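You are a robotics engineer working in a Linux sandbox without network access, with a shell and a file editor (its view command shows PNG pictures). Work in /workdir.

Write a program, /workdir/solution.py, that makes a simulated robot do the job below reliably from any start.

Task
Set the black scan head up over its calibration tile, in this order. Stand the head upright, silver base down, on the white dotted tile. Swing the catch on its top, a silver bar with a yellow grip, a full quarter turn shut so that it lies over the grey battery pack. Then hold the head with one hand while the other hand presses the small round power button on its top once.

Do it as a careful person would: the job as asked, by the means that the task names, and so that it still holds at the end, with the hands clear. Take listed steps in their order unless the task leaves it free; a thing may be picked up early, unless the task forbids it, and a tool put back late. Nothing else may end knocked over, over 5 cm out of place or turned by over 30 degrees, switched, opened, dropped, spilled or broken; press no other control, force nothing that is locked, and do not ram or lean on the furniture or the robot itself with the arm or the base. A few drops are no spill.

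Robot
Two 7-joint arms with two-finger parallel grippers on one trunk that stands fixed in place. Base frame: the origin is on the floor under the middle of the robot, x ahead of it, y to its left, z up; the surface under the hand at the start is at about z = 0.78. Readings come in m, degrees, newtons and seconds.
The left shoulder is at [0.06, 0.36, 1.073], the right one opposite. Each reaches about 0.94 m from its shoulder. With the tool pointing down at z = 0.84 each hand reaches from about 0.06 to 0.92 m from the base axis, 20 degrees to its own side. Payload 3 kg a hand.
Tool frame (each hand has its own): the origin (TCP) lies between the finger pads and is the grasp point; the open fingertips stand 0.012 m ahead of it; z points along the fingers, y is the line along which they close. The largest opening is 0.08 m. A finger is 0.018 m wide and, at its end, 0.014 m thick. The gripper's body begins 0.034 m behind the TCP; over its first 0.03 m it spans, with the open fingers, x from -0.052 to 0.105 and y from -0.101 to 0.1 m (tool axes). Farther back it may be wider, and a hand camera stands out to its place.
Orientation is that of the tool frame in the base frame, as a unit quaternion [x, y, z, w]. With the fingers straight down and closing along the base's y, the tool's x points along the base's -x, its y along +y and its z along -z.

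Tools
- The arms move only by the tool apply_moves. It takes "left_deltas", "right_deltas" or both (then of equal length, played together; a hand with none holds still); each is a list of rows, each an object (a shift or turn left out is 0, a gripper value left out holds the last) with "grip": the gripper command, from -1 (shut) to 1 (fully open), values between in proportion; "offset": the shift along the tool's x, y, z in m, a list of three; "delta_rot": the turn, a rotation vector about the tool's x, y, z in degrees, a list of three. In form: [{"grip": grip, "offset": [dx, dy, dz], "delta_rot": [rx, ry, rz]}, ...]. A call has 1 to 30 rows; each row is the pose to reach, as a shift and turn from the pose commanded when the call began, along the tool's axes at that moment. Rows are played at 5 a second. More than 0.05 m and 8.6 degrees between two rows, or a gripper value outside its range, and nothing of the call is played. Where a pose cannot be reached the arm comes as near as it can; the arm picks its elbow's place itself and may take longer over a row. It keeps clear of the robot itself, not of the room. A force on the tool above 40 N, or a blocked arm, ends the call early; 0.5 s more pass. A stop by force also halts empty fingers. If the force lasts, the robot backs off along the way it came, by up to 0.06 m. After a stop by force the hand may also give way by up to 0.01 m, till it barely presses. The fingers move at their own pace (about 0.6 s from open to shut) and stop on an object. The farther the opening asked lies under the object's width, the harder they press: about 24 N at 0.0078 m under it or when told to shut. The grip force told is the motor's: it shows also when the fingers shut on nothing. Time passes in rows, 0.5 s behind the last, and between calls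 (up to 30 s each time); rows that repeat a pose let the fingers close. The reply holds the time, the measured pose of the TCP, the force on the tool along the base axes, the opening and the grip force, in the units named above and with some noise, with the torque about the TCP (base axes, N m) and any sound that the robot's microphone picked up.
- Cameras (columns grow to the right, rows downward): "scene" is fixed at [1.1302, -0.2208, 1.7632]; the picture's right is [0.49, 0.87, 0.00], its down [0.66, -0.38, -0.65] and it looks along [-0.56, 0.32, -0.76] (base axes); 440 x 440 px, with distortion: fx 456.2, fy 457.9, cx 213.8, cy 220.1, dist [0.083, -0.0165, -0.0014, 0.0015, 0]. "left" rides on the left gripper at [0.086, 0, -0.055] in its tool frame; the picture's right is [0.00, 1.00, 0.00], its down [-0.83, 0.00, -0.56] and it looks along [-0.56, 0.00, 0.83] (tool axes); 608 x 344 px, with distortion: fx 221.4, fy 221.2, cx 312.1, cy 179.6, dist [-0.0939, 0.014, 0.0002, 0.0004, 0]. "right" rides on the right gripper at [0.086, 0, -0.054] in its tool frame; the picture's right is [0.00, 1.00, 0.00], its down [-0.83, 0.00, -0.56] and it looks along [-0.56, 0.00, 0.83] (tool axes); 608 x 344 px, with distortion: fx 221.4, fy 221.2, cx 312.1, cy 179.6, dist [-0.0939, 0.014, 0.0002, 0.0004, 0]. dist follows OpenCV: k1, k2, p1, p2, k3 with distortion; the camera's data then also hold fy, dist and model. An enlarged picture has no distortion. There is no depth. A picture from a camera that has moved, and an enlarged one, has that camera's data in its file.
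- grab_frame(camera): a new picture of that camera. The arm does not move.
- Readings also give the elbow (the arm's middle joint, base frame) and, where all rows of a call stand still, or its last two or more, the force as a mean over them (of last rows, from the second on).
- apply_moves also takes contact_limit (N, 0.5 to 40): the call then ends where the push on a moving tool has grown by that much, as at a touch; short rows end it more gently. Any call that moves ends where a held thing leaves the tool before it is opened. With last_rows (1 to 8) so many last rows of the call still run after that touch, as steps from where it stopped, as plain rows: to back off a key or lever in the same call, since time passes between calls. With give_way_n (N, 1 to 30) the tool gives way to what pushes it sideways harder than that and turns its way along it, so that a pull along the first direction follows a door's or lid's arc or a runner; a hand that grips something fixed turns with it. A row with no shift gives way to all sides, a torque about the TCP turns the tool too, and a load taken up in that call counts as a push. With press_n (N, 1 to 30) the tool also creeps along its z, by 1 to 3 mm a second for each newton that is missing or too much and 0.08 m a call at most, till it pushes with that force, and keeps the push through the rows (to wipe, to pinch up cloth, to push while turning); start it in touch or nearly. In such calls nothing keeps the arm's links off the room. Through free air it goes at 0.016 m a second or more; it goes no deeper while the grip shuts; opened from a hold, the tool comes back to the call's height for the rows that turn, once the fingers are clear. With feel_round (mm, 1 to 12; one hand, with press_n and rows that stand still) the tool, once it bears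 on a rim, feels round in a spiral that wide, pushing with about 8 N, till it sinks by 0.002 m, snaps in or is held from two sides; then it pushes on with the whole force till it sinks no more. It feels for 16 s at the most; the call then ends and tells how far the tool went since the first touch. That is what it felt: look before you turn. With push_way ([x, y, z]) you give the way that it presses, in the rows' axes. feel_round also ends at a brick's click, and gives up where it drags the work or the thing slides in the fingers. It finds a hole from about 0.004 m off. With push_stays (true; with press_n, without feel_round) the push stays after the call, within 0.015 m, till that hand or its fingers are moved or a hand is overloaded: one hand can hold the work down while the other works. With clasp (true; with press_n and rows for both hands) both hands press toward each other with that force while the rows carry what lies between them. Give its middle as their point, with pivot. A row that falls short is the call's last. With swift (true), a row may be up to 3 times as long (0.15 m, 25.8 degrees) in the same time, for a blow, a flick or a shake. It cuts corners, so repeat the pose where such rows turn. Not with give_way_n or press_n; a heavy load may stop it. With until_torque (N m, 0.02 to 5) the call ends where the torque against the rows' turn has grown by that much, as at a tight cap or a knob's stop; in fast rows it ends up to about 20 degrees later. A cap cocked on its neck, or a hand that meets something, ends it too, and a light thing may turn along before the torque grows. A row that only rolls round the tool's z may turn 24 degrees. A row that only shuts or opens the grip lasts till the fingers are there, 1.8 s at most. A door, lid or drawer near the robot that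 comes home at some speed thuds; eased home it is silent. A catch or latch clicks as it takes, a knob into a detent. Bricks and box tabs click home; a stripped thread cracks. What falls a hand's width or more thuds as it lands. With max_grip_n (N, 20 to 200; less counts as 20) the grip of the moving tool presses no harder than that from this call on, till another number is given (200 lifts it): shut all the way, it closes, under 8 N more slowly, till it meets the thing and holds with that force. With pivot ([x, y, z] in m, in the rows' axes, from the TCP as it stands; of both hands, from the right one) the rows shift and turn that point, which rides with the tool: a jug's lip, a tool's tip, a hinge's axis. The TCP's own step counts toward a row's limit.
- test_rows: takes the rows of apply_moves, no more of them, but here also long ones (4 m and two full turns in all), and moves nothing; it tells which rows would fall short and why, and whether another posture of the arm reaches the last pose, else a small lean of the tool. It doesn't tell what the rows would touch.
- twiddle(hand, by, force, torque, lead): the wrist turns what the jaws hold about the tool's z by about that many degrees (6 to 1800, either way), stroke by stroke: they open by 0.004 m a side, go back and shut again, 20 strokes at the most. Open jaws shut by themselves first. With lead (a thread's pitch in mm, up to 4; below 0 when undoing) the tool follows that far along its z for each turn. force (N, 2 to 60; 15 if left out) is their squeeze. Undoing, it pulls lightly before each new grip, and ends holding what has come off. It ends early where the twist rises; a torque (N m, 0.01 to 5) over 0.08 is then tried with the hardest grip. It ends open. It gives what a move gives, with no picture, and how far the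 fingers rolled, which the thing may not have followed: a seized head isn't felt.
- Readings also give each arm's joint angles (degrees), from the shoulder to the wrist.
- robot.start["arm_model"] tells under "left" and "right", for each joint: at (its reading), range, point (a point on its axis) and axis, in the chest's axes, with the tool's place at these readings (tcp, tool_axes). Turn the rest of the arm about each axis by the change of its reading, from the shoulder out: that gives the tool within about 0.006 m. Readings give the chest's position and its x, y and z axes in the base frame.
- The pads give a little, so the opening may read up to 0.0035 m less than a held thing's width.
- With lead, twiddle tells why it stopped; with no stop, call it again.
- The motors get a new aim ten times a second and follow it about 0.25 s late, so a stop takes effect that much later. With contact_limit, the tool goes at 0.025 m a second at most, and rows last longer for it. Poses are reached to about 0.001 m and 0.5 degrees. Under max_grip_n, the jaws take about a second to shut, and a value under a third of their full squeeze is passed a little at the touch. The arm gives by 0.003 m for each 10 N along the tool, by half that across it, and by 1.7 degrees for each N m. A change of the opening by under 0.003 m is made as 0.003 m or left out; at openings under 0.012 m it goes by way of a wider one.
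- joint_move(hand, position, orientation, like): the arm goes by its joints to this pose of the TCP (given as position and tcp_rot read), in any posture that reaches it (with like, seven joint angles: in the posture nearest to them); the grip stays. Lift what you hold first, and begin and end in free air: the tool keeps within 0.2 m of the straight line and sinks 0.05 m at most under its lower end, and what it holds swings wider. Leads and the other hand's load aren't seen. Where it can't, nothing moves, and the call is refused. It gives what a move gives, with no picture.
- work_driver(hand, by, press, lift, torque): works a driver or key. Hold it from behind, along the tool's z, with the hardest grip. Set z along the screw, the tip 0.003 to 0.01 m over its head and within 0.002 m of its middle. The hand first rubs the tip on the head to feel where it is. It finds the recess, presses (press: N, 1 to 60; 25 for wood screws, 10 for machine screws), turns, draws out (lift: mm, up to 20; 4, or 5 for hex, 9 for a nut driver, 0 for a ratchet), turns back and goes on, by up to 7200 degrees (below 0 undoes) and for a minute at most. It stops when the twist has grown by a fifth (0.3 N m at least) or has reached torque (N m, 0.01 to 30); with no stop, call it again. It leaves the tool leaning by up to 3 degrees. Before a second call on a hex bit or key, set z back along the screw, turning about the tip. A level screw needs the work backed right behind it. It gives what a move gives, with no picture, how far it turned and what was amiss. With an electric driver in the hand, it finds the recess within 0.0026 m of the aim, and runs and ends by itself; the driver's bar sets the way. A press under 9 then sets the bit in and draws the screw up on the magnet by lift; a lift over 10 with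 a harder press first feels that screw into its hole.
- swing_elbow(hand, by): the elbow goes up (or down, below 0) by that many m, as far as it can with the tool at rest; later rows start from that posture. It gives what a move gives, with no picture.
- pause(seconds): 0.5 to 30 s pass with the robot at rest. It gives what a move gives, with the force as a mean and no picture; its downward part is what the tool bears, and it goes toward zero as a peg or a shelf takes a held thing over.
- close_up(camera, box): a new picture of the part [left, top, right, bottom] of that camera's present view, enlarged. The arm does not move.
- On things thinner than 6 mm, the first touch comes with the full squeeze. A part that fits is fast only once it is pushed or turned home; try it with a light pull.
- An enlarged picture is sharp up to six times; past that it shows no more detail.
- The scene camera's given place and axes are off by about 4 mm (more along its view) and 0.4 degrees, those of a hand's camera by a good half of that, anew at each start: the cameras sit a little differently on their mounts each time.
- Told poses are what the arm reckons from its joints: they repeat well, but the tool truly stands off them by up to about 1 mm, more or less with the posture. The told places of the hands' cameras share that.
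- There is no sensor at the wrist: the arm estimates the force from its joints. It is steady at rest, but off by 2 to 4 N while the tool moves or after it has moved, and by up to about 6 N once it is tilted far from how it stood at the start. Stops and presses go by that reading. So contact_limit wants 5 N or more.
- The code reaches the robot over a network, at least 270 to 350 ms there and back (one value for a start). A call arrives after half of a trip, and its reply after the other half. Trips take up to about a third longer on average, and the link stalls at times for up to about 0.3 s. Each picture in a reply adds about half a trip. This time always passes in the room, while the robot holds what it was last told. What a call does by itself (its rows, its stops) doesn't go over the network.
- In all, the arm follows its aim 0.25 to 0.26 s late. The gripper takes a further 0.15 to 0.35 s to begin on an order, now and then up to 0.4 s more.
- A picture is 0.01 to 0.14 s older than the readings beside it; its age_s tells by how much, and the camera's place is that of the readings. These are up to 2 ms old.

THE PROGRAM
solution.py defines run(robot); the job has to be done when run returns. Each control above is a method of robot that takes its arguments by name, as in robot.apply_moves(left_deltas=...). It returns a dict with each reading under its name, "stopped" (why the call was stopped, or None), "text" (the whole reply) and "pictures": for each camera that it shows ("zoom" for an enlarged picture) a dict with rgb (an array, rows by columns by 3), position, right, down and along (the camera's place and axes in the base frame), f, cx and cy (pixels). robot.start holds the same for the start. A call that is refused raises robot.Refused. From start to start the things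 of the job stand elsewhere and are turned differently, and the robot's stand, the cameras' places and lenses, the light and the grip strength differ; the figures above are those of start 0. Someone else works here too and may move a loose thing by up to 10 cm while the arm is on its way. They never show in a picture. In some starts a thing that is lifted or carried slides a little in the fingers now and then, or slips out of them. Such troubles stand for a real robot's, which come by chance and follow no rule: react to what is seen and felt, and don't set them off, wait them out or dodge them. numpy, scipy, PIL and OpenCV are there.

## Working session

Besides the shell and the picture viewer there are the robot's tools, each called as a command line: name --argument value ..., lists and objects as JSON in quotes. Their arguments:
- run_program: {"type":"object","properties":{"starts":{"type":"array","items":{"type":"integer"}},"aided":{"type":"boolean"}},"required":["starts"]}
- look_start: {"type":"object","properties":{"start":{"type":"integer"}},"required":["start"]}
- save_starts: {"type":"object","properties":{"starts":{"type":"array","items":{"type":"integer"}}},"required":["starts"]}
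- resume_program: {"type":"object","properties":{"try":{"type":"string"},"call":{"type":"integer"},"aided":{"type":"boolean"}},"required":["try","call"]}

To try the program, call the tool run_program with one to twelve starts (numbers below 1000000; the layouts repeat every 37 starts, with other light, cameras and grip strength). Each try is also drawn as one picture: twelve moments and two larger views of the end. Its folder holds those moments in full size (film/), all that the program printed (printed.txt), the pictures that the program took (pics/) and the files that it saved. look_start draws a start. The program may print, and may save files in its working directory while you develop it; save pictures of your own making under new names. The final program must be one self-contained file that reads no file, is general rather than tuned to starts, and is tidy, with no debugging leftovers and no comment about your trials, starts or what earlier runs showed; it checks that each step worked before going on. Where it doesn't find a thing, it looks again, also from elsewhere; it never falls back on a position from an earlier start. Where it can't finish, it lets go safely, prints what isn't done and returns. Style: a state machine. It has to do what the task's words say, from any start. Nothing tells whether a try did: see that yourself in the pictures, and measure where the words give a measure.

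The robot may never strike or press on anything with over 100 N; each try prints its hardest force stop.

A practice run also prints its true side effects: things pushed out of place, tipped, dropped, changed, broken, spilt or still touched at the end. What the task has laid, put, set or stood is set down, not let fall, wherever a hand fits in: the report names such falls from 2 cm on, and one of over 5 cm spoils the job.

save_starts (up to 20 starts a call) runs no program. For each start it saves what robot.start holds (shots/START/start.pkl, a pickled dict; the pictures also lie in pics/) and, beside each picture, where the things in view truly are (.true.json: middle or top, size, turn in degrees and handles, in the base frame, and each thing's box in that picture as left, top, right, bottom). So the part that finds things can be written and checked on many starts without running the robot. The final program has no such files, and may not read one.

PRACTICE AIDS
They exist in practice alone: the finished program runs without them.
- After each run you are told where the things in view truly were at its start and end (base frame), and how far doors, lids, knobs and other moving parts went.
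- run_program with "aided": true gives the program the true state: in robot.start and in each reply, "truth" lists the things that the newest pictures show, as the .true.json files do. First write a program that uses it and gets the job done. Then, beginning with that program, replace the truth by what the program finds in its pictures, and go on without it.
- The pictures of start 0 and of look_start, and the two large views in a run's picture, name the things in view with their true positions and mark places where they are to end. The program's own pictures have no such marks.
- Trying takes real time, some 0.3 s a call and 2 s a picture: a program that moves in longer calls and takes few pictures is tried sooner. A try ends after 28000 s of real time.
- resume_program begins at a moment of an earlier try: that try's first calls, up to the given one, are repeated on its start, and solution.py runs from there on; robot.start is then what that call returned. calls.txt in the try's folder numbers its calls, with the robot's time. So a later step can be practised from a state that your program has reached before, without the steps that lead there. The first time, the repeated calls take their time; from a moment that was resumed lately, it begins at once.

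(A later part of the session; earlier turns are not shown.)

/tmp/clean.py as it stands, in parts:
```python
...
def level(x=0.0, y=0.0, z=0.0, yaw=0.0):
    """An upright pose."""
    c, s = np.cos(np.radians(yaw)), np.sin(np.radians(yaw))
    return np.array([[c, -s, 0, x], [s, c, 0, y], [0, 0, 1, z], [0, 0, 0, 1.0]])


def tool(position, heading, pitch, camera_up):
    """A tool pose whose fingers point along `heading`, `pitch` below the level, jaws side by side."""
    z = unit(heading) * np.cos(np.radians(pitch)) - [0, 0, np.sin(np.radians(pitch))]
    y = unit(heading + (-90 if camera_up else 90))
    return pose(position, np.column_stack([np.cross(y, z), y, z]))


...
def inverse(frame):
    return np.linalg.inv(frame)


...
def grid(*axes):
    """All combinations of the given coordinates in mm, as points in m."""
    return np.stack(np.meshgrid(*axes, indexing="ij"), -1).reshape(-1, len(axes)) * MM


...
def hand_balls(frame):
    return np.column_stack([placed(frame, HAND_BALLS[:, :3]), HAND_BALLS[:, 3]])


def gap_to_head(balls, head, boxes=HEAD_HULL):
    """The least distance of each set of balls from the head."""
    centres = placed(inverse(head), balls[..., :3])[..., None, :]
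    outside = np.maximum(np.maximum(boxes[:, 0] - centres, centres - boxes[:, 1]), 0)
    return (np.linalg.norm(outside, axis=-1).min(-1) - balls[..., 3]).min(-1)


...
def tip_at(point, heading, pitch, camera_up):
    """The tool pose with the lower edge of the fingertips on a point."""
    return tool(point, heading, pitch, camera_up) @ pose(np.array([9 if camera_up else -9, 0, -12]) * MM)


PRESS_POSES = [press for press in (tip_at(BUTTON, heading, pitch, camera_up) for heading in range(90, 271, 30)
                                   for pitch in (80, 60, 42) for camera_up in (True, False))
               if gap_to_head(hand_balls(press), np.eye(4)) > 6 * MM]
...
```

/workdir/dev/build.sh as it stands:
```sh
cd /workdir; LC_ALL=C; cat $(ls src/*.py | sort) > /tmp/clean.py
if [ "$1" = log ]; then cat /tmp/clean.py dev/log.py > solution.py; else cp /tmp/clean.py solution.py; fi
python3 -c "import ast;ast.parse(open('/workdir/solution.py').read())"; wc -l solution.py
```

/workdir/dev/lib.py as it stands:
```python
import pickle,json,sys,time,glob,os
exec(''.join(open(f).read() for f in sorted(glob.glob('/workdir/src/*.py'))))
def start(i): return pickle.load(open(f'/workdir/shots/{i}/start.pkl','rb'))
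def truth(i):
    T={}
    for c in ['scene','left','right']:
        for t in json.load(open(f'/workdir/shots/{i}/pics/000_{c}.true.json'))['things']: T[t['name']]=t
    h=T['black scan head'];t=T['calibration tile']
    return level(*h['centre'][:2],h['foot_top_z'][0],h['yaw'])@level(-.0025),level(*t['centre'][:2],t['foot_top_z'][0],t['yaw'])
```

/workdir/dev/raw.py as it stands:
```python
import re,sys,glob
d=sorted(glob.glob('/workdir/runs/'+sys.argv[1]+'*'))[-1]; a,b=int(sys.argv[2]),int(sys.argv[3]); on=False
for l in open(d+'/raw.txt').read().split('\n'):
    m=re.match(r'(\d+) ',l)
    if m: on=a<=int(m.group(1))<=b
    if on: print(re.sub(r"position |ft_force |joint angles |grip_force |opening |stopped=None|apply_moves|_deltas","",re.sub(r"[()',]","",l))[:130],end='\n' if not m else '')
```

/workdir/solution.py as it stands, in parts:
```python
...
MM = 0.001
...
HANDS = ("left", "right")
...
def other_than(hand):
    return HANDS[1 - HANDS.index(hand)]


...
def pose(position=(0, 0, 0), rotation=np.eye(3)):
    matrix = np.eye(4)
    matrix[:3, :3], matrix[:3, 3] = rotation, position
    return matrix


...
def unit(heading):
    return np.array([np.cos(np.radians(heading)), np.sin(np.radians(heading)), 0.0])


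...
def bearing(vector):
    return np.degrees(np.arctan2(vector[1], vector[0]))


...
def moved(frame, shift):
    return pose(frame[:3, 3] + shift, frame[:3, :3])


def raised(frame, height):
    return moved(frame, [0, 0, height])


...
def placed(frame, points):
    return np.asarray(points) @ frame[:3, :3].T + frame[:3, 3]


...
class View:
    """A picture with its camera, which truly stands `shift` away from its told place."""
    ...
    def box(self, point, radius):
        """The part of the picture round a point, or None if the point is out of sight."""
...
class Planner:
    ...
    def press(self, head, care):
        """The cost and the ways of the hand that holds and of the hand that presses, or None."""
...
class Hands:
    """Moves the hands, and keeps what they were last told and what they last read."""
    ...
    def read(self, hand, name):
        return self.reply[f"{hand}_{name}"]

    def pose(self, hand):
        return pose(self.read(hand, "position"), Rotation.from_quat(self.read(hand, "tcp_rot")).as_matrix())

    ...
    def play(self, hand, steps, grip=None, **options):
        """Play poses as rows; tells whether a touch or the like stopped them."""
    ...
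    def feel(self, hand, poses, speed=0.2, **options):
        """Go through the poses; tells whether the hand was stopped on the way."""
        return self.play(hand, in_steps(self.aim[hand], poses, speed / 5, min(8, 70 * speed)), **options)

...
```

```bash
cd /workdir; sed -n 1,75p src/b_vision.py | grep -n -i -E "box|button|display|finger" ; grep -n -i "HEAD_BOXES\|BUTTON" src/*.py | head -20; cat > dev/ex28.py <<'EOF'


def run(robot):
    H=Hands(robot); hand=max(HANDS,key=lambda h:-H.read(h,'opening')); hover=H.aim[hand].copy(); press=raised(hover,-.015)
    def look():
        r=robot.grab_frame(camera=hand); c=r['pictures'][hand]['rgb'].astype(int)
        return ((c[...,1:].min(-1)-c[...,0])>50).sum()>30
    def clicks(): return ''.join(l[6:] for l in H.reply['text'].splitlines() if l.startswith('heard')).count('click')
    H.feel(hand,[raised(press,.002)],.05); last=look()
    ahead=unit(bearing(press[:3,2])); side=press[:3,1]
    for name,shift,cyc in (('base',0*side,(-3,-3,-3,2,2,2)),('shallow',0*side,(-1.1,-1.1,-1.1,2,2,2)),('y+5',.005*side,(-3,-3,-3,2,2,2)),('y-5',-.005*side,(-3,-3,-3,2,2,2)),('x+2',.002*ahead,(-3,-3,-3,2,2,2)),('x-2',-.002*ahead,(-3,-3,-3,2,2,2))):
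        P=moved(press,shift); H.play(hand,[raised(P,.004),raised(P,.002)]); out=''
        for k in range(20):
            H.play(hand,[raised(P,d*MM) for d in cyc*5]); c=clicks(); l=look(); out+='%d%s '%(c,'.' if l!=last else 'X'); last=l
        print(name,out,H.pose(hand)[2,3]-press[2,3],flush=True)
EOF
sh dev/build.sh; cat dev/ex28.py >> solution.py
```

```text
26:DISPLAY_EDGES = rectangle_edges(13.7, 70, -24.3, -2.6, 142.2, False)
27:HEAD_EDGES = np.vstack([LABEL_EDGES, DISPLAY_EDGES[DISPLAY_EDGES[:, 0] < 69 * MM],
35:HEAD_BOXES = np.array([[[-30, -30, 0], [30, 30, 21]], [[-70, -52, 21], [78, 52, 60]],
39:CATCH_BOXES = np.array([[[-50, -5, 177], [7, 5, 181]], [[-19, -4.5, 181], [7, 4.5, 197]]]) * MM
40:DISPLAY = grid(np.arange(17, 68, 1.5), np.arange(-18, -8, 1.5), 142)
72:def hidden(points, eye, frame, boxes):
73:    """Which points the boxes (corners in the given frame) hide from the eye."""
src/a_base.py:1:"""Stand the scan head on its tile, shut the pack catch, hold the head and press its power button.
src/a_base.py:5:The head's frame lies under the middle of its foot, x toward the button end and z up. The tile's
src/a_base.py:26:BUTTON = np.array([51, 19, 144]) * MM
src/b_vision.py:35:HEAD_BOXES = np.array([[[-30, -30, 0], [30, 30, 21]], [[-70, -52, 21], [78, 52, 60]],
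src/b_vision.py:266:    return (view.shows(points, 3) & ~hidden(points, view.eye, head, HEAD_BOXES + fat)
src/d_plan.py:35:PRESS_POSES = [press for press in (tip_at(BUTTON, heading, pitch, camera_up) for heading in range(90, 271, 30)
src/d_plan.py:69:    """Wait, hover, press the button."""
src/d_plan.py:141:        """A quick test of whether one hand reaches the pack end and the other the button."""
src/f_job.py:259:                return self.press_button if self.latched else self.shut_catch
src/f_job.py:303:        """Draw the head over the bench by its pack end, when its button end is out of reach."""
src/f_job.py:359:    def press_button(self):
src/f_job.py:360:        """Hold the head by its pack end, and press the button with the other hand's fingertips."""
src/f_job.py:424:                           (self.pressed, "the power button was pressed"), (in_place, "the tile is in its place")):
1697 solution.py
```

resume_program --try "runs/036_start238" --call 103 --aided true

```text
start 238: the program ran to its end; ended at 1017 s after 248 calls; force stops 8, the hardest at 40 N; side effects: calibration tile was pushed out of place; scan head is still touched; picture: runs/045_start238/film.png
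truly, at the start (base frame, m): black scan head middle [0.461, -0.078, 0.868], turned 65.0 degrees; calibration tile middle [0.881, 0.273, 0.788], turned -37.0 degrees; pack catch lever middle [0.473, -0.082, 0.964], turned to 90.0 degrees (shut 0.0, open 90.0); scan head power button middle [0.464, -0.026, 0.923], slid to -0.0 (shut 0.0, open 0.002); battery pack middle [0.445, -0.113, 0.939], turned 65.0 degrees
truly, at the end (base frame, m): black scan head middle [0.632, 0.11, 0.884], turned 123.0 degrees; calibration tile middle [0.626, 0.112, 0.788], turned -56.0 degrees; pack catch lever middle [0.638, 0.101, 0.98], turned to 0.0 degrees (shut 0.0, open 90.0); scan head power button middle [0.59, 0.14, 0.939], slid to -0.0 (shut 0.0, open 0.002); battery pack middle [0.653, 0.078, 0.955], turned 123.0 degrees; marker pen middle [0.672, -0.318, 0.789], turned 147.0 degrees; wire brush middle [0.576, -0.371, 0.8], turned 139.0 degrees
truly, parts that move: pack catch lever turns from 0 (shut) to 90 (open) degrees: 90 at the start, 0 to 90 on the way, 0 at the end; scan head power button slides from 0 (shut) to 2 (open) mm: -0 at the start, -0 to 1.1 on the way, -0 at the end
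base 5X 5. 5. 5X 5. 5X 5. 5. 5X 5. 5. 5. 5X 5X 5X 5. 5X 5. 5. 5.  0.0012999999999999678
shallow 5X 5X 5. 5. 5. 5. 5X 5. 5. 5. 5X 5X 5. 5. 5. 5. 5. 5X 5. 5.  0.0013999999999999568
y+5 5. 5X 5. 5X 5. 5. 5X 5. 5. 5X 5X 5. 5X 5. 5X 5X 5X 5X 5X 2X  -0.0010999999999999899
y-5 5. 5. 5X 5X 5. 5. 5. 5X 5. 5. 5X 5X 5. 5. 5. 5X 3X 4. 5. 5X  0.0011999999999999789
x+2 5. 5. 5. 3. 3. 4X 5. 5. 5X 5. 5X 5X 3X 4X 5. 5X 5. 5X 2. 4X  0.0012999999999999678
x-2 5. 5X 5. 4X 4X 5X 5. 4. 5. 5. 5. 5. 5. 5X 5X 5. 5. 5. 5X 5.  0.0011999999999999789
```

```bash
cd /workdir; cat > dev/ex29.py <<'EOF'


def run(robot):
    H=Hands(robot); hand=max(HANDS,key=lambda h:-H.read(h,'opening')); hover=H.aim[hand].copy(); press=raised(hover,-.015)
    def look():
        r=robot.grab_frame(camera=hand); c=r['pictures'][hand]['rgb'].astype(int)
        return ((c[...,1:].min(-1)-c[...,0])>50).sum()>30,round(1e4*[t['now'] for t in r['truth'] if 'power' in t['name']][0])
    def clicks(): return ''.join(l[6:] for l in H.reply['text'].splitlines() if l.startswith('heard')).count('click')
    side=press[:3,1]
    for name,cyc in (('touch',((2,0),(2,0),(2,0),(.3,0),(.3,0),(.3,0))),('touch2',((2,0),(2,0),(2,0),(0,0),(0,0),(0,0))),('low wiggle',((0.1,.7),(0.1,.7),(0.1,0),(0.1,-.7),(0.1,-.7),(0.1,0))),('deep osc',((-2.5,0),(-2.5,0),(-2.5,0),(-1.2,0),(-1.2,0),(-1.2,0))),('deep wiggle',((-1.8,.7),(-1.8,.7),(-1.8,0),(-1.8,-.7),(-1.8,-.7),(-1.8,0))),('still',((-1.1,0),)*6)):
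        H.feel(hand,[raised(press,.003)],.05); H.aim[hand]=H.pose(hand); H.play(hand,[raised(press,.002)])
        P=[moved(raised(press,z*MM),y*MM*side) for z,y in cyc]; H.feel(hand,P[-1:],.005); last,q=look(); out='%d: '%q
        for k in range(16):
            H.play(hand,P*5); c=clicks(); l,q=look(); out+='%d%s%s '%(q,'c'*c,'T'*int(l!=last)); last=l
        print(name,out,flush=True)
    h=[t for t in robot.grab_frame(camera=hand)['truth'] if 'power' in t['name']][0]; print(h, placed(press,[.009,0,.012]),np.degrees(np.arcsin(-press[2,2])),press[2,0])
    z=robot.close_up(camera=hand,box=[262,160,362,260])
    H.feel(hand,[raised(press,.003)],.05); z=robot.close_up(camera='scene',box=View(robot.grab_frame(camera='scene')['pictures']['scene']).box(press[:3,3],.05))['pictures']['zoom']['rgb']
    v=robot.grab_frame(camera=hand); w=robot.close_up(camera=hand,box=View(v['pictures'][hand]).box(placed(press,[.009,0,.012]),.025))['pictures']['zoom']['rgb']
    cv2.imwrite('look.png',np.hstack([cv2.resize(z,(500,500)),cv2.resize(w,(500,500))])[...,::-1])
EOF
sh dev/build.sh; cat dev/ex29.py >> solution.py
```

```text
1697 solution.py
```

resume_program --try "runs/036_start238" --call 103 --aided true

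```text
start 238: the program ran to its end; ended at 885 s after 223 calls; force stops 0; side effects: calibration tile was pushed out of place; scan head is still touched; picture: runs/046_start238/film.png
truly, at the start (base frame, m): black scan head middle [0.461, -0.078, 0.868], turned 65.0 degrees; calibration tile middle [0.881, 0.273, 0.788], turned -37.0 degrees; pack catch lever middle [0.473, -0.082, 0.964], turned to 90.0 degrees (shut 0.0, open 90.0); scan head power button middle [0.464, -0.026, 0.923], slid to -0.0 (shut 0.0, open 0.002); battery pack middle [0.445, -0.113, 0.939], turned 65.0 degrees
truly, at the end (base frame, m): black scan head middle [0.631, 0.11, 0.884], turned 124.0 degrees; calibration tile middle [0.629, 0.112, 0.788], turned -57.0 degrees; pack catch lever middle [0.637, 0.101, 0.98], turned to 0.0 degrees (shut 0.0, open 90.0); scan head power button middle [0.588, 0.14, 0.939], slid to -0.0 (shut 0.0, open 0.002); battery pack middle [0.652, 0.079, 0.955], turned 124.0 degrees; marker pen middle [0.672, -0.318, 0.789], turned 147.0 degrees; wire brush middle [0.576, -0.371, 0.8], turned 139.0 degrees
truly, parts that move: pack catch lever turns from 0 (shut) to 90 (open) degrees: 90 at the start, 0 to 90 on the way, 0 at the end; scan head power button slides from 0 (shut) to 2 (open) mm: -0 at the start, -0 to 1.2 on the way, -0 at the end
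touch 0: 0 0 0 0 0 0 0 0 0 0 0 0 0 0 0 0 
touch2 0: 0 0 0 0 0 0 0 0 0 0 0 0 0 0 0 0 
low wiggle 0: 0 0 0 0 0 0 0 0 0 0 0 0 0 0 0 0 
deep osc 6: 9T 9 9 9 12 12 12 9T 9 9 9 10 12 12 9T 9 
deep wiggle 7: 4T 5 4 6c 7 6 6cc 7 9 10T 4T 8 9 6 8c 5T 
still 10: 11 10 10 10 10 10 10 10 10 10 10 10 10 10 10 10 
{'name': 'scan head power button', 'centre': [0.588, 0.14, 0.937], 'handles': [[0.588, 0.14, 0.939]], 'moves': 'slides', 'axis': [0.0, 0.0, -1.0], 'now': 0.001, 'shut_open': [0.0, 0.002]} [0.58705319 0.14114591 0.94079862] 59.70305767348463 -0.5044783946231244
```

View /workdir/runs/046_start238/look.png

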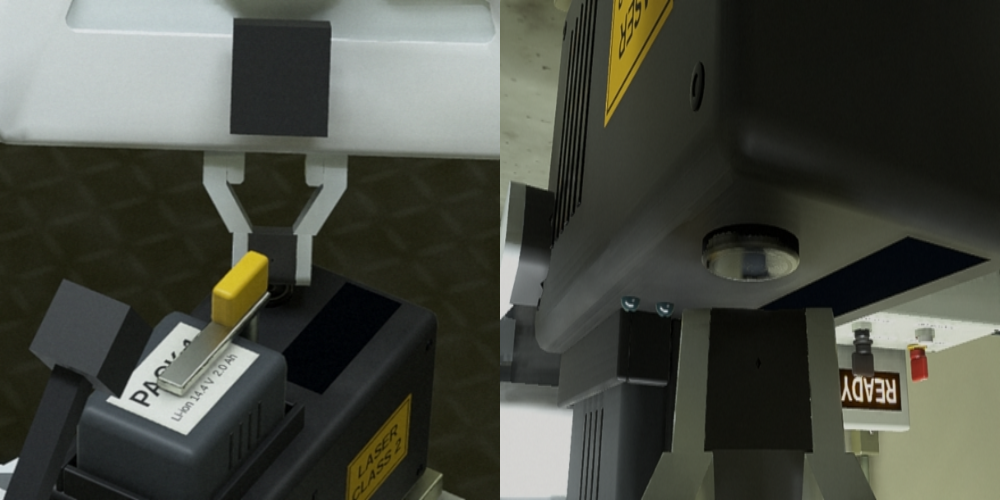

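```bash
cd /workdir; sed -n 1,60p src/c_arm.py; python3 - <<'EOF'
exec(open('/tmp/clean.py').read())
for p in PRESS_POSES: print(round(bearing(p[:3,2]))%360, round(np.degrees(np.arcsin(-p[2,2]))), p[2,0]>0, round(1e3*gap_to_head(hand_balls(p),np.eye(4))),end=' | ')
EOF
```

```text
# ---------------------------------------------------------------- the arms

# Balls round the gripper and the wrist, as x, y, z and radius in the tool's frame.
HAND_BALLS = np.array([[0, y, -56, 24] for y in range(-80, 81, 20)] + [[0, y, -80, 30] for y in (-70, -35, 35, 70)]
                      + [[-41, 0, -60, 16], [-41, 0, -78, 16], [92, 0, -71, 23], [55, 0, -88, 15],
                         [0, 0, -125, 48], [0, 0, -170, 52], [0, 0, -220, 57]]) * MM
# Balls round the forearm: the share of the way from elbow to wrist, the shift along the wrist's hinge, the radius.
FOREARM_BALLS = np.array([[0.4, 0, 0.065], [0.7, -0.06, 0.055], [1, 0, 0.06], [1, -0.07, 0.06]])
EASY_POSTURE = np.array([0, 0, 0, 100, 0, 90, 0])
ALOFT_Z = BENCH_Z + 0.38


def crossing(axis):
    """The matrix that gives axis x vector for rows of vectors."""
    x, y, z = axis
    return np.array([[0, z, -y], [-z, 0, x], [y, -x, 0]])


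def dots(a, b):
    return np.einsum("...i,...i", a, b)


def spin(axis, angle, vectors):
    """Vectors turned about one axis by angles in radians."""
    along = vectors @ np.outer(axis, axis)
    return along + (vectors - along) * np.cos(angle)[:, None] + vectors @ crossing(axis) * np.sin(angle)[:, None]


def angle_about(axis, a, b):
    return np.arctan2(dots(a @ crossing(axis), b), dots(a, b) - (a @ axis) * (b @ axis))


def two_turns(outer, inner, a, b):
    """Both pairs of angles about two crossed axes that turn a into b; NaN where there are none."""
    a, b = (np.vstack([vectors, vectors]) for vectors in np.broadcast_arrays(a, b))
    u, v = b @ outer, a @ inner
    with np.errstate(invalid="ignore"):
        w = np.repeat([1, -1], len(a) // 2) * np.sqrt(dots(a, a) - u * u - v * v)
    between = np.column_stack([u, v, w]) @ [outer, inner, inner @ crossing(outer)]
    return angle_about(outer, between, b), angle_about(inner, a, between)


def hand_balls(frame):
    return np.column_stack([placed(frame, HAND_BALLS[:, :3]), HAND_BALLS[:, 3]])


def gap_to_head(balls, head, boxes=HEAD_HULL):
    """The least distance of each set of balls from the head."""
    centres = placed(inverse(head), balls[..., :3])[..., None, :]
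    outside = np.maximum(np.maximum(boxes[:, 0] - centres, centres - boxes[:, 1]), 0)
    return (np.linalg.norm(outside, axis=-1).min(-1) - balls[..., 3]).min(-1)


def gap_between(first, second):
    return (np.linalg.norm(first[:, None, :3] - second[:, :3], axis=-1) - first[:, None, 3] - second[:, 3]).min()


@dataclass
class Way:
120 42 True 7 | 120 42 False 7 | 150 60 True 19 | 150 60 False 19 | 150 42 True 25 | 150 42 False 29 | 180 80 True 21 | 180 80 False 12 | 180 60 True 40 | 180 60 False 32 | 180 42 True 30 | 180 42 False 30 | 210 80 True 23 | 210 80 False 11 | 210 60 True 38 | 210 60 False 32 | 210 42 True 30 | 210 42 False 30 | 240 80 True 13 | 240 80 False 13 | 240 60 True 32 | 240 60 False 32 | 240 42 True 31 | 240 42 False 31 | 270 60 True 9 | 270 60 False 9 | 270 42 True 17 | 270 42 False 17 | 
```

```bash
cd /workdir; cat > dev/ex30.py <<'EOF'


def run(robot):
    H=Hands(robot); hand=max(HANDS,key=lambda h:-H.read(h,'opening')); hover=H.aim[hand].copy(); press=raised(hover,-.015)
    def look():
        r=robot.grab_frame(camera=hand); c=r['pictures'][hand]['rgb'].astype(int)
        return ((c[...,1:].min(-1)-c[...,0])>50).sum()>30,round(1e4*[t['now'] for t in r['truth'] if 'power' in t['name']][0])
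    def clicks(): return ''.join(l[6:] for l in H.reply['text'].splitlines() if l.startswith('heard')).count('click')
    B=placed(press,[.009,0,.012]); hd=bearing(press[:3,2]); print('rel heading',hd-124,'camera up',press[2,0]>0)
    up=press[2,0]>0; B=placed(press,[-.009 if up else .009,0,.012]); print(B)
    def corner(pitch,roll):
        T=tool(B,hd,pitch,up)@level(yaw=roll); C=grid([-9,9],[-11,11],[12]); k=np.argmin(placed(T,C)[:,2]); return T@pose(-C[k])
    V=[('p42',tip_at(B,hd,42,up)),('p30',tip_at(B,hd,30,up)),('p75',tip_at(B,hd,75,up)),('corner',corner(50,25))]
    for name,P in V:
        H.feel(hand,[raised(H.aim[hand],.012),raised(P,.015),raised(P,.004)],.08); H.aim[hand]=H.pose(hand); H.play(hand,[raised(P,.003)])
        e=inverse(P)@H.pose(hand); d=3
        if abs(e[:3,:3]-np.eye(3)).max()>.05: print(name,'unreached'); continue
        while d>-4:
            d-=.7; H.play(hand,[raised(P,d*MM)]); l,q=look()
            if q>=4: break
        else: print(name,'no touch'); continue
        P=raised(P,d*MM+q*1e-4); H.play(hand,[raised(P,.002)]); last,_=look(); out=''
        for k in range(24):
            H.play(hand,[raised(P,z*MM) for z in (-2.5,-2.5,-2.5,2,2,2)*5]); c=clicks(); l,_=look(); out+='%d%s '%(c,'.' if l!=last else 'X'); last=l
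            if H.reply['stopped']: out+='S'; H.play(hand,[raised(P,.002)]); last,_=look()
        print(name,'touch at %.1f'%(d+q/10),out,flush=True)
EOF
sh dev/build.sh; cat dev/ex30.py >> solution.py; python3 -c "
exec(open('/tmp/clean.py').read())
print(tool(np.zeros(3),0,60,True).round(2)); print(tip_at(np.zeros(3),0,60,True).round(4)); print(Rotation.from_quat([0.222, 0.939, -0.061, 0.254]).as_matrix().round(2))"
```

```text
1697 solution.py
[[ 0.87  0.    0.5   0.  ]
 [ 0.   -1.    0.    0.  ]
 [ 0.5   0.   -0.87  0.  ]
 [ 0.    0.    0.    1.  ]]
[[ 0.866   0.      0.5     0.0018]
 [ 0.     -1.      0.      0.    ]
 [ 0.5     0.     -0.866   0.0149]
 [ 0.      0.      0.      1.    ]]
[[-0.77  0.45  0.45]
 [ 0.39  0.89 -0.23]
 [-0.5  -0.   -0.86]]
```

resume_program --try "runs/036_start238" --call 103 --aided true

```text
start 238: the program ran to its end; ended at 725 s after 190 calls; force stops 0; side effects: calibration tile was pushed out of place; scan head is still touched; picture: runs/047_start238/film.png
truly, at the start (base frame, m): black scan head middle [0.461, -0.078, 0.868], turned 65.0 degrees; calibration tile middle [0.881, 0.273, 0.788], turned -37.0 degrees; pack catch lever middle [0.473, -0.082, 0.964], turned to 90.0 degrees (shut 0.0, open 90.0); scan head power button middle [0.464, -0.026, 0.923], slid to -0.0 (shut 0.0, open 0.002); battery pack middle [0.445, -0.113, 0.939], turned 65.0 degrees
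truly, at the end (base frame, m): black scan head middle [0.631, 0.11, 0.884], turned 124.0 degrees; calibration tile middle [0.628, 0.112, 0.788], turned -56.0 degrees; pack catch lever middle [0.637, 0.101, 0.98], turned to 0.0 degrees (shut 0.0, open 90.0); scan head power button middle [0.588, 0.14, 0.939], slid to -0.0 (shut 0.0, open 0.002); battery pack middle [0.652, 0.079, 0.955], turned 124.0 degrees; marker pen middle [0.672, -0.318, 0.789], turned 147.0 degrees; wire brush middle [0.576, -0.371, 0.8], turned 139.0 degrees
truly, parts that move: pack catch lever turns from 0 (shut) to 90 (open) degrees: 90 at the start, 0 to 90 on the way, 0 at the end; scan head power button slides from 0 (shut) to 2 (open) mm: -0 at the start, -0 to 0.9 on the way, -0 at the end
rel heading -150.8059869501866 camera up False
[0.58705319 0.14114591 0.94079862]
p42 touch at 0.2 5X 5X 5X 5X 5X 5X 5X 5X 5X 5X 5X 5X 5X 5X 5X 5X 5X 5X 5X 5X 5X 5X 5X 5X 
p30 unreached
p75 touch at 0.1 5X 5. 5. 5. 5X 5X 5X 5X 5X 5X 5. 5X 5. 5. 5X 5X 5X 5X 5X 5. 5. 5. 5X 5X 
corner touch at -0.3 5. 5. 5X 5. 5. 5X 5. 5X 5X 5X 5. 5. 5X 5. 5. 5. 5. 5. 5. 5X 5X 5. 5. 5.
```

```bash
cd /workdir; python3 - <<'EOF'
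s=open('dev/ex30.py').read()
s=s.replace("""    def clicks()""","""    box=View(robot.grab_frame(camera='scene')['pictures']['scene']).box(press[:3,3],.05)
    def lit():
        c=robot.close_up(camera='scene',box=box)['pictures']['zoom']['rgb'].astype(int); n=((c[...,1:].min(-1)-c[...,0])>40).sum(); N.append(n); return n>60
    N=[]
    def clicks()""")
s=s.replace("last,_=look()","last=lit()").replace("l,_=look()","l=lit()")
s=s.replace("V=[('p42',tip_at(B,hd,42,up)),('p30',tip_at(B,hd,30,up)),('p75',tip_at(B,hd,75,up)),('corner',corner(50,25))]","V=[('p42',tip_at(B,hd,42,up)),('p36',tip_at(B,hd,36,up)),('p50',tip_at(B,hd,50,up))]")
s=s.replace("out,flush=True)","out,N[-4:],flush=True)").replace('range(24)','range(20)')
open('dev/ex31.py','w').write(s)
EOF
sh dev/build.sh; cat dev/ex31.py >> solution.py
```

```text
1697 solution.py
```

resume_program --try "runs/036_start238" --call 103 --aided true

```text
start 238: the program ran to its end; ended at 491 s after 141 calls; force stops 3, the hardest at 40 N; side effects: calibration tile was pushed out of place; scan head is still touched; picture: runs/048_start238/film.png
truly, at the start (base frame, m): black scan head middle [0.461, -0.078, 0.868], turned 65.0 degrees; calibration tile middle [0.881, 0.273, 0.788], turned -37.0 degrees; pack catch lever middle [0.473, -0.082, 0.964], turned to 90.0 degrees (shut 0.0, open 90.0); scan head power button middle [0.464, -0.026, 0.923], slid to -0.0 (shut 0.0, open 0.002); battery pack middle [0.445, -0.113, 0.939], turned 65.0 degrees
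truly, at the end (base frame, m): black scan head middle [0.631, 0.11, 0.884], turned 124.0 degrees; calibration tile middle [0.628, 0.112, 0.788], turned -56.0 degrees; pack catch lever middle [0.637, 0.101, 0.98], turned to 0.0 degrees (shut 0.0, open 90.0); scan head power button middle [0.588, 0.14, 0.939], slid to -0.0 (shut 0.0, open 0.002); battery pack middle [0.652, 0.078, 0.955], turned 124.0 degrees; marker pen middle [0.672, -0.318, 0.789], turned 147.0 degrees; wire brush middle [0.576, -0.371, 0.8], turned 139.0 degrees
truly, parts that move: pack catch lever turns from 0 (shut) to 90 (open) degrees: 90 at the start, 0 to 90 on the way, 0 at the end; scan head power button slides from 0 (shut) to 2 (open) mm: -0 at the start, -0 to 1.5 on the way, -0 at the end
rel heading -150.8059869501866 camera up False
[0.58705319 0.14114591 0.94079862]
p42 touch at 0.5 5. 5. 5. 5. 5. 5. 5. 5. 5. 5. 5. 5. 5. 5. 5. 5. 5. 5. 5. 5.  [np.int64(1017), np.int64(0), np.int64(1018), np.int64(0)]
p36 no touch
p50 touch at -1.2 5. 5. 5. 5X 5. 4. S5. 5. 5. 5X 5. 5. 5. 5X 5. 5. 1X S3. S5. 5X  [np.int64(955), np.int64(950), np.int64(0), np.int64(0)]
```

```bash
cd /workdir; python3 dev/raw.py 032_start242 88 96 | cut -c1-220; python3 dev/raw.py 028_start63 95 102 | cut -c1-220; grep -n "hand" runs/048*/calls.txt | head -3; sed -n 165,185p runs/048*/calls.txt | cut -c1-200
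```

```text
88 joint_move {hand: left}     [[0.6038 -0.0108 1.1604] [-1.2 0.6 -0.6] 0.08 0.1 [8.2 3.0 25.4 112.1 10.3 36.3 -21.6]]
90  {left: 5}     [[0.6845 -0.0671 1.0149] [2.5 2.6 -0.3] 0.0 16.0 [15.7 29.6 20.4 98.2 -3.6 25.0 -14.2]]
91  {left: 4}     [[0.7044 -0.0892 0.9687] [-1.4 2.8 -1.7] 0.0 16.1 [19.1 38.1 18.0 91.3 -5.9 23.3 -12.7]]
92  {left: 16 contact_limit: 10} stopped=stopped in row 16 left hand: the force on the tool changed by as much as was asked; the c    [[0.7043 -0.0888 0.9541] [0.7 2.3 -0.5] 0.0 16.1 [19.3 39.3 17.7 91.5 -6.2 21.8 -12.7]
    heard: click
93  {left: 11}     [[0.6249 -0.0329 1.1592] [0.0 1.2 -1.8] 0.0 15.4 [10.5 8.7 24.6 105.5 5.5 37.4 -17.7]]
94  {left: 2}     [[0.6251 -0.033 1.1596] [1.5 1.3 -2.4] 0.08 0.1 [10.5 8.7 24.6 105.5 5.6 37.5 -17.8]]
95 joint_move {hand: left}     [[0.4196 0.3602 1.2931] [0.6 2.6 -0.5] 0.08 0.1 [-2.8 -38.3 -3.1 124.0 11.3 87.4 -62.4]]
96  {right: 2}     [[0.7471 -0.197 0.92] [1.2 -2.5 -0.3] 0.08 0.1 [-10.9 52.4 13.2 75.4 57.0 83.8 53.3]]
95 joint_move {hand: left}     [[0.5554 0.1077 1.16] [-0.7 0.8 0.4] 0.0795 0.1 [25.4 -15.0 1.6 132.3 0.5 33.0 -0.2]]
97  {left: 4}     [[0.5581 0.1094 1.0153] [-1.4 -1.0 0.2] 0.0 30.8 [25.4 -2.5 1.6 142.9 1.9 9.3 -2.0]]
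98  {left: 4}     [[0.5844 0.0954 0.9697] [-0.8 1.5 2.7] 0.0 31.1 [25.3 7.5 1.6 138.3 1.2 3.9 -1.4]]
99  {left: 16 contact_limit: 10} stopped=stopped in row 16 left hand: the force on the tool changed by as much as was asked; the c    [[0.5847 0.0957 0.9537] [-0.2 0.3 2.9] 0.0 31.1 [25.1 9.7 1.7 138.6 1.2 1.2 -1.5]]
    heard: click
100  {left: 11}     [[0.5832 0.0937 1.1598] [-0.1 0.2 2.6] 0.0 31.0 [25.4 -9.5 1.5 126.6 0.6 33.3 -0.6]]
101  {left: 2}     [[0.5832 0.0937 1.1593] [0.8 0.7 0.9] 0.0799 0.2 [25.4 -9.5 1.5 126.7 0.5 33.2 -0.4]]
102 joint_move {hand: left}     [[0.42 0.3602 1.2926] [-1.1 0.5 1.4] 0.0799 0.1 [-1.7 -33.4 0.7 118.3 1.3 94.6 -56.7]]
165 329.0 s apply_moves
166 329.2 s grab_frame
167 330.4 s apply_moves
168 330.7 s grab_frame
169 331.8 s apply_moves
170 332.1 s grab_frame
171 333.2 s apply_moves
172 333.5 s grab_frame
173 334.6 s apply_moves
174 334.9 s grab_frame
175 336.1 s apply_moves
176 336.3 s grab_frame
177 337.5 s apply_moves
178 337.7 s grab_frame
179 338.9 s apply_moves
180 339.2 s grab_frame
181 341.1 s apply_moves
182 342.1 s apply_moves
183 343.1 s apply_moves
184 343.4 s grab_frame
185 344.5 s apply_moves
```

```bash
cd /workdir; cat > dev/ex32.py <<'EOF'


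def run(robot):
    H=Hands(robot); hand=max(HANDS,key=lambda h:-H.read(h,'opening')); hover=H.aim[hand].copy(); press=raised(hover,-.015)
    box=View(robot.grab_frame(camera='scene')['pictures']['scene']).box(press[:3,3],.05); N=[]
    def lit():
        c=robot.close_up(camera='scene',box=box)['pictures']['zoom']['rgb'].astype(int); n=((c[...,1:].min(-1)-c[...,0])>40).sum(); N.append(int(n)); return n>40
    def clicks(): return ''.join(l[6:] for l in H.reply['text'].splitlines() if l.startswith('heard')).count('click')
    up=press[2,0]>0; B=placed(press,[-.009 if up else .009,0,.012]); hd=bearing(press[:3,2]); print('up',up,'pitch',np.degrees(np.arcsin(-press[2,2])))
    for pitch in PITCHES:
        P=tip_at(B,hd,pitch,up)
        H.feel(hand,[raised(H.aim[hand],.012),raised(P,.015),raised(P,.004)],.08); H.aim[hand]=H.pose(hand); H.play(hand,[raised(P,.0015)])
        e=inverse(P)@H.pose(hand)
        if abs(e[:3,:3]-np.eye(3)).max()>.03: print(pitch,'unreached'); continue
        last=lit(); out=''
        for k in range(20):
            H.play(hand,[raised(P,z*MM) for z in (0,-1.5,-3,-3,2,1.5)*5]); c=clicks(); S=H.reply['stopped']
            if S: H.play(hand,[raised(P,.0015)])
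            l=lit(); out+=('' if c==5 else str(c))+('S' if S else '.' if l!=last else 'X'); last=l
        H.play(hand,[raised(P,z*MM) for z in (0,-1.5,-3,-3,-3)]); z=H.pose(hand)[2,3]-P[2,3]; f=H.read(hand,'ft_force'); H.play(hand,[raised(P,.002)])
        print(pitch,out,N[-3:],'bottom at %.1f'%(z*1e3),f,flush=True)
PITCHES=(60,44,42,39,35)
EOF
sh dev/build.sh; cat dev/ex32.py >> solution.py
```

```text
1697 solution.py
```

resume_program --try "runs/032_start242" --call 91

```text
start 242: the program ran to its end; ended at 949 s after 226 calls; force stops 0; side effects: calibration tile was pushed out of place; scan head is still touched; picture: runs/049_start242/film.png
truly, at the start (base frame, m): black scan head middle [0.628, -0.065, 0.868], turned 31.0 degrees; calibration tile middle [0.931, -0.084, 0.788], turned -77.0 degrees; pack catch lever middle [0.635, -0.075, 0.964], turned to 90.0 degrees (shut 0.0, open 90.0); scan head power button middle [0.66, -0.024, 0.923], slid to -0.0 (shut 0.0, open 0.002); battery pack middle [0.595, -0.085, 0.939], turned 31.0 degrees
truly, at the end (base frame, m): black scan head middle [0.733, -0.133, 0.884], turned 102.0 degrees; calibration tile middle [0.736, -0.134, 0.788], turned -79.0 degrees; pack catch lever middle [0.736, -0.144, 0.98], turned to 0.0 degrees (shut 0.0, open 90.0); scan head power button middle [0.705, -0.09, 0.939], slid to -0.0 (shut 0.0, open 0.002); battery pack middle [0.741, -0.171, 0.955], turned 102.0 degrees; marker pen middle [0.707, -0.354, 0.789], turned 147.0 degrees; large go gauge pin middle [0.866, -0.414, 0.817], turned 135.0 degrees; wire brush middle [0.612, -0.407, 0.8], turned 139.0 degrees; large no-go gauge pin middle [0.829, -0.451, 0.817], turned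 155.0 degrees; medium go gauge pin middle [0.791, -0.489, 0.817], turned 175.0 degrees; red thread cap middle [1.036, -0.16, 0.796], turned -141.0 degrees; small go gauge pin middle [0.753, -0.527, 0.817], turned -165.0 degrees; welded bracket middle [1.068, -0.134, 0.815], turned -141.0 degrees
truly, parts that move: pack catch lever turns from 0 (shut) to 90 (open) degrees: 90 at the start, -0 to 90 on the way, 0 at the end; scan head power button slides from 0 (shut) to 2 (open) mm: -0 at the start, -0 to 1.5 on the way, -0 at the end; emergency stop button slides from 0 (shut) to 8 (open) mm: 0 at the start, 0 to 0 on the way, 0 at the end; far clamp lever turns from 0 (shut) to 90 (open) degrees: 0 at the start, 0 to 0 on the way, 0 at the end
up False pitch 60.05926424442805
60 1X0X0X0X0X0X0X0X0X0X0X0X0X0X0X0X0X0X0X0X [0, 0, 0] bottom at 0.1 [-1.1, 2.2, 3.5]
44 1X0X0X0X0X0X0X0X0X0X1X0X0X0X0X0X0X0X0X0X [0, 0, 0] bottom at -0.2 [-2.3, 5.3, 4.7]
42 1X1X1X1X1X0X0X1X1X2X1X1X0X0X1X0X0X1X0X1X [0, 0, 0] bottom at -0.2 [1.0, 1.9, 3.7]
39 XXXX4XXXXX4XXXXX4XXXXXX [0, 0, 0] bottom at -0.4 [2.5, 3.2, 2.2]
35 1X1X0X0X0X1X0X0X0X0X0X0X1X0X0X0X0X0X0X0X [0, 0, 0] bottom at -0.1 [-0.8, 3.6, 3.9]
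```

```bash
cd /workdir; cat > dev/ex32.py <<'EOF'


def run(robot):
    H=Hands(robot); hand=max(HANDS,key=lambda h:-H.read(h,'opening')); hover=H.aim[hand].copy(); press=raised(hover,-.015)
    up=press[2,0]>0; B=placed(press,[-.009 if up else .009,0,.012]); hd=bearing(press[:3,2]); print('up',up,'pitch',np.degrees(np.arcsin(-press[2,2])))
    box=View(robot.grab_frame(camera='scene')['pictures']['scene']).box(press[:3,3],.06); N=[]
    def lit(cam):
        c=(robot.close_up(camera='scene',box=box)['pictures']['zoom'] if cam=='scene' else robot.grab_frame(camera=cam)['pictures'][cam])['rgb'].astype(int); n=((c[...,1:].min(-1)-c[...,0])>45).sum(); N.append(int(n)); return n
    def clicks(): return ''.join(l[6:] for l in H.reply['text'].splitlines() if l.startswith('heard')).count('click')
    for pitch in PITCHES:
        P=tip_at(B,hd,pitch,up)
        H.feel(hand,[raised(H.aim[hand],.012),raised(P,.015),raised(P,.005)],.08); H.aim[hand]=H.pose(hand); H.play(hand,[raised(P,.004)])
        e=inverse(P)@H.pose(hand)
        if abs(e[:3,:3]-np.eye(3)).max()>.03: print(pitch,'unreached'); continue
        cams=('scene',hand,other_than(hand)); a=[lit(c) for c in cams]
        H.play(hand,[raised(P,z*MM) for z in (1.5,0,-1.5,-3,-4,-4)]); z=H.pose(hand)[2,3]-P[2,3]; f=H.read(hand,'ft_force'); H.play(hand,[raised(P,.004)]*2)
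        b=[lit(c) for c in cams]; k=np.argmax(np.abs(np.subtract(a,b))); 
        if abs(a[k]-b[k])<25:
            H.play(hand,[raised(P,z*MM) for z in (1.5,0,-1.5,-3,-4,-4,4,4)]); b=[lit(c) for c in cams]; k=np.argmax(np.abs(np.subtract(a,b)))
        thr=min(a[k],b[k])+12+.1*abs(a[k]-b[k]); last=b[k]>thr; P=raised(P,z+.0017); H.play(hand,[raised(P,.002)]); out=''
        for _ in range(20):
            H.play(hand,[raised(P,z*MM) for z in (0,-1.5,-3,-3,2,2)*5]); c=clicks(); S=H.reply['stopped']
            if S: H.play(hand,[raised(P,.002)])
            l=lit(cams[k])>thr; out+=('' if c==5 else str(c))+('S' if S else '.' if l!=last else 'X'); last=l
        print(pitch,out,a,b,N[-3:],'bottom at %.1f'%(z*1e3),f,flush=True)
PITCHES=(60,44,42,39,35)
EOF
sh dev/build.sh; cat dev/ex32.py >> solution.py
```

```text
1697 solution.py
```

resume_program --try "runs/032_start242" --call 91

```text
start 242: the program ran to its end; ended at 968 s after 256 calls; force stops 0; side effects: calibration tile was pushed out of place; scan head is still touched; picture: runs/050_start242/film.png
truly, at the start (base frame, m): black scan head middle [0.628, -0.065, 0.868], turned 31.0 degrees; calibration tile middle [0.931, -0.084, 0.788], turned -77.0 degrees; pack catch lever middle [0.635, -0.075, 0.964], turned to 90.0 degrees (shut 0.0, open 90.0); scan head power button middle [0.66, -0.024, 0.923], slid to -0.0 (shut 0.0, open 0.002); battery pack middle [0.595, -0.085, 0.939], turned 31.0 degrees
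truly, at the end (base frame, m): black scan head middle [0.733, -0.133, 0.884], turned 102.0 degrees; pack catch lever middle [0.736, -0.144, 0.98], turned to 0.0 degrees (shut 0.0, open 90.0); scan head power button middle [0.705, -0.09, 0.939], slid to -0.0 (shut 0.0, open 0.002); battery pack middle [0.741, -0.17, 0.955], turned 102.0 degrees; marker pen middle [0.707, -0.354, 0.789], turned 147.0 degrees; wire brush middle [0.612, -0.407, 0.8], turned 139.0 degrees; medium go gauge pin middle [0.791, -0.489, 0.817], turned 175.0 degrees; red thread cap middle [1.036, -0.16, 0.796], turned -141.0 degrees; small go gauge pin middle [0.753, -0.527, 0.817], turned -165.0 degrees; welded bracket middle [1.068, -0.134, 0.815], turned -141.0 degrees
truly, parts that move: pack catch lever turns from 0 (shut) to 90 (open) degrees: 90 at the start, 0 to 90 on the way, 0 at the end; scan head power button slides from 0 (shut) to 2 (open) mm: -0 at the start, -0 to 1.5 on the way, -0 at the end
up False pitch 60.05926424442805
60 ....X.XX.X.XXX..X.X. [np.int64(0), np.int64(234), np.int64(119)] [np.int64(0), np.int64(0), np.int64(0)] [0, 0, 178] bottom at 0.1 [0.3, 3.1, 5.0]
44 .X.................. [np.int64(0), np.int64(0), np.int64(107)] [np.int64(0), np.int64(0), np.int64(0)] [82, 0, 91] bottom at -0.2 [-0.1, 1.2, 6.7]
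42 .................... [np.int64(0), np.int64(0), np.int64(90)] [np.int64(0), np.int64(0), np.int64(0)] [0, 95, 0] bottom at -0.1 [0.5, 2.9, 4.7]
39 .............X...... [np.int64(0), np.int64(0), np.int64(0)] [np.int64(0), np.int64(0), np.int64(96)] [0, 119, 0] bottom at -0.4 [-0.5, 3.0, 5.1]
35 .................... [np.int64(0), np.int64(0), np.int64(0)] [np.int64(0), np.int64(0), np.int64(119)] [111, 0, 118] bottom at -0.5 [0.4, 3.5, 5.4]
```

```bash
cd /workdir; cat dev/plans.sh dev/t_plan.py dev/ed.py; nproc; sh dev/build.sh; (time sh dev/plans.sh > /tmp/plans_old.txt) 2>&1 | grep real; cat /tmp/plans_old.txt | cut -c1-200
```

```text
cd /workdir; seq 0 ${1:-36} | OMP_NUM_THREADS=1 OPENBLAS_NUM_THREADS=1 xargs -P 2 -n 5 python3 dev/t_plan.py | sort -n | tr -d "[]'," | sed 's/ True//'
exec(open('/workdir/dev/lib.py').read())
for i in map(int,sys.argv[1:]):
    s=start(i); H,T=truth(i); home=T; P=Planner({h:Arm(h,s) for h in HANDS},Bench([(c,View(p)) for c,p in s['pictures'].items()],H,T)); t=time.time(); out=[]
    p=P.choose(H,T,[T],90); t=time.time()-t
    if not p: print(i,'NO PLAN',t); continue
    c=p.cost; care=p.care
    while p:
        w=p.way; g=w.choice['goal']; o=T if w.choice['step']=='drag' else H
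        out.append('%s/%s %.2f %d'%(w.choice['step'],w.hand[0],apart(o,g),w.choice.get('turn',wrap(yaw_of(g)-yaw_of(o)))))
        if w.choice['step']=='drag': T=g.copy()
        else: H=g
        if H[2,3]>0.79: break
        p=P.keep_to(p,H,T,home,90)
    print(i,'c%.1f'%c,care,out,P.will_do(T,home,H,90),'%.1fs'%t,flush=True)
def sub(f,a,b):
    f='/workdir/'+f; s=open(f).read(); assert s.count(a)==1,(f,s.count(a),a); open(f,'w').write(s.replace(a,b))
def between(f,a,b,new):
    f='/workdir/'+f; s=open(f).read(); i=s.index(a); j=s.index(b,i) if b else len(s); open(f,'w').write(s[:i]+new+s[j:])
2
1697 solution.py
real	1m36.497s
0 c4.2 1.0 drag/l 0.12 0 carry/l 0.41 4 1.5s
1 c0.8 1.0 carry/l 0.29 118 1.3s
2 c7.1 1.0 drag/l 0.06 0 drag/l 0.06 0 drag/l 0.06 0 carry/l 0.21 24 3.4s
3 c7.7 1.0 carry/l 0.31 0 drag/l 0.57 -9 carry/l 0.28 -68 6.9s
4 c6.0 1.0 slide/l 0.19 60 drag/l 0.15 -20 carry/l 0.28 51 4.8s
5 c8.6 1.0 carry/l 0.13 -30 drag/l 0.06 0 drag/l 0.06 0 drag/l 0.09 20 carry/l 0.25 13 3.5s
6 c4.1 1.0 drag/l 0.09 -10 carry/l 0.45 104 1.2s
7 c0.9 1.0 carry/r 0.29 -18 1.4s
8 c1.6 1.0 carry/l 0.21 56 0.6s
9 c0.8 1.0 carry/l 0.27 56 1.3s
10 c0.8 1.0 carry/l 0.22 19 1.8s
11 c1.2 1.0 carry/r 0.28 20 0.9s
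12 c4.5 1.0 drag/l 0.12 -9 carry/l 0.25 127 5.1s
13 c2.1 1.0 carry/r 0.06 60 carry/l 0.36 -106 6.4s
14 c3.2 1.0 drag/l 0.03 0 carry/r 0.18 -5 1.7s
15 c4.0 1.0 carry/r 0.12 -30 drag/l 0.03 0 carry/l 0.24 14 7.3s
16 c5.1 1.0 drag/l 0.30 -20 carry/r 0.25 60 4.0s
17 c2.6 1.0 drag/r 0.03 0 carry/l 0.29 81 1.9s
18 c2.5 1.0 drag/l 0.03 0 carry/r 0.43 20 5.5s
19 c0.9 1.0 carry/l 0.22 71 1.2s
20 c7.9 1.0 slide/l 0.06 30 drag/r 0.06 0 drag/r 0.06 0 drag/r 0.06 0 carry/r 0.20 44 10.2s
21 c5.4 1.0 drag/l 0.12 -19 carry/r 0.24 -22 4.9s
22 c3.1 1.0 slide/l 0.19 0 carry/r 0.23 -30 11.9s
23 c7.2 1.0 slide/r 0.13 -30 drag/l 0.15 -20 carry/r 0.18 -30 5.7s
24 c2.7 1.0 drag/l 0.03 0 carry/l 0.28 150 1.6s
25 c2.6 1.0 drag/l 0.03 0 carry/l 0.28 46 1.4s
26 c6.4 1.0 carry/l 0.13 30 drag/l 0.30 10 carry/r 0.22 -245 5.6s
27 c2.8 1.0 slide/r 0.13 30 carry/l 0.32 6 3.9s
28 c2.4 1.0 drag/l 0.03 0 carry/l 0.28 132 3.6s
29 c5.1 1.0 drag/l 0.21 20 carry/l 0.53 212 1.8s
30 c5.2 1.0 drag/l 0.27 -10 carry/r 0.21 1 5.0s
31 c8.5 1.0 drag/l 0.06 0 False 5.3s
32 c7.1 1.0 carry/r 0.08 60 drag/l 0.21 9 carry/l 0.45 60 3.1s
33 c6.0 1.0 carry/r 0.13 -120 drag/l 0.15 0 carry/l 0.31 -32 7.6s
34 c2.4 1.0 drag/l 0.03 0 carry/l 0.28 23 2.5s
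35 c0.9 1.0 carry/r 0.19 -25 2.5s
36 c4.6 1.0 drag/r 0.09 -20 carry/l 0.23 82 5.7s
```

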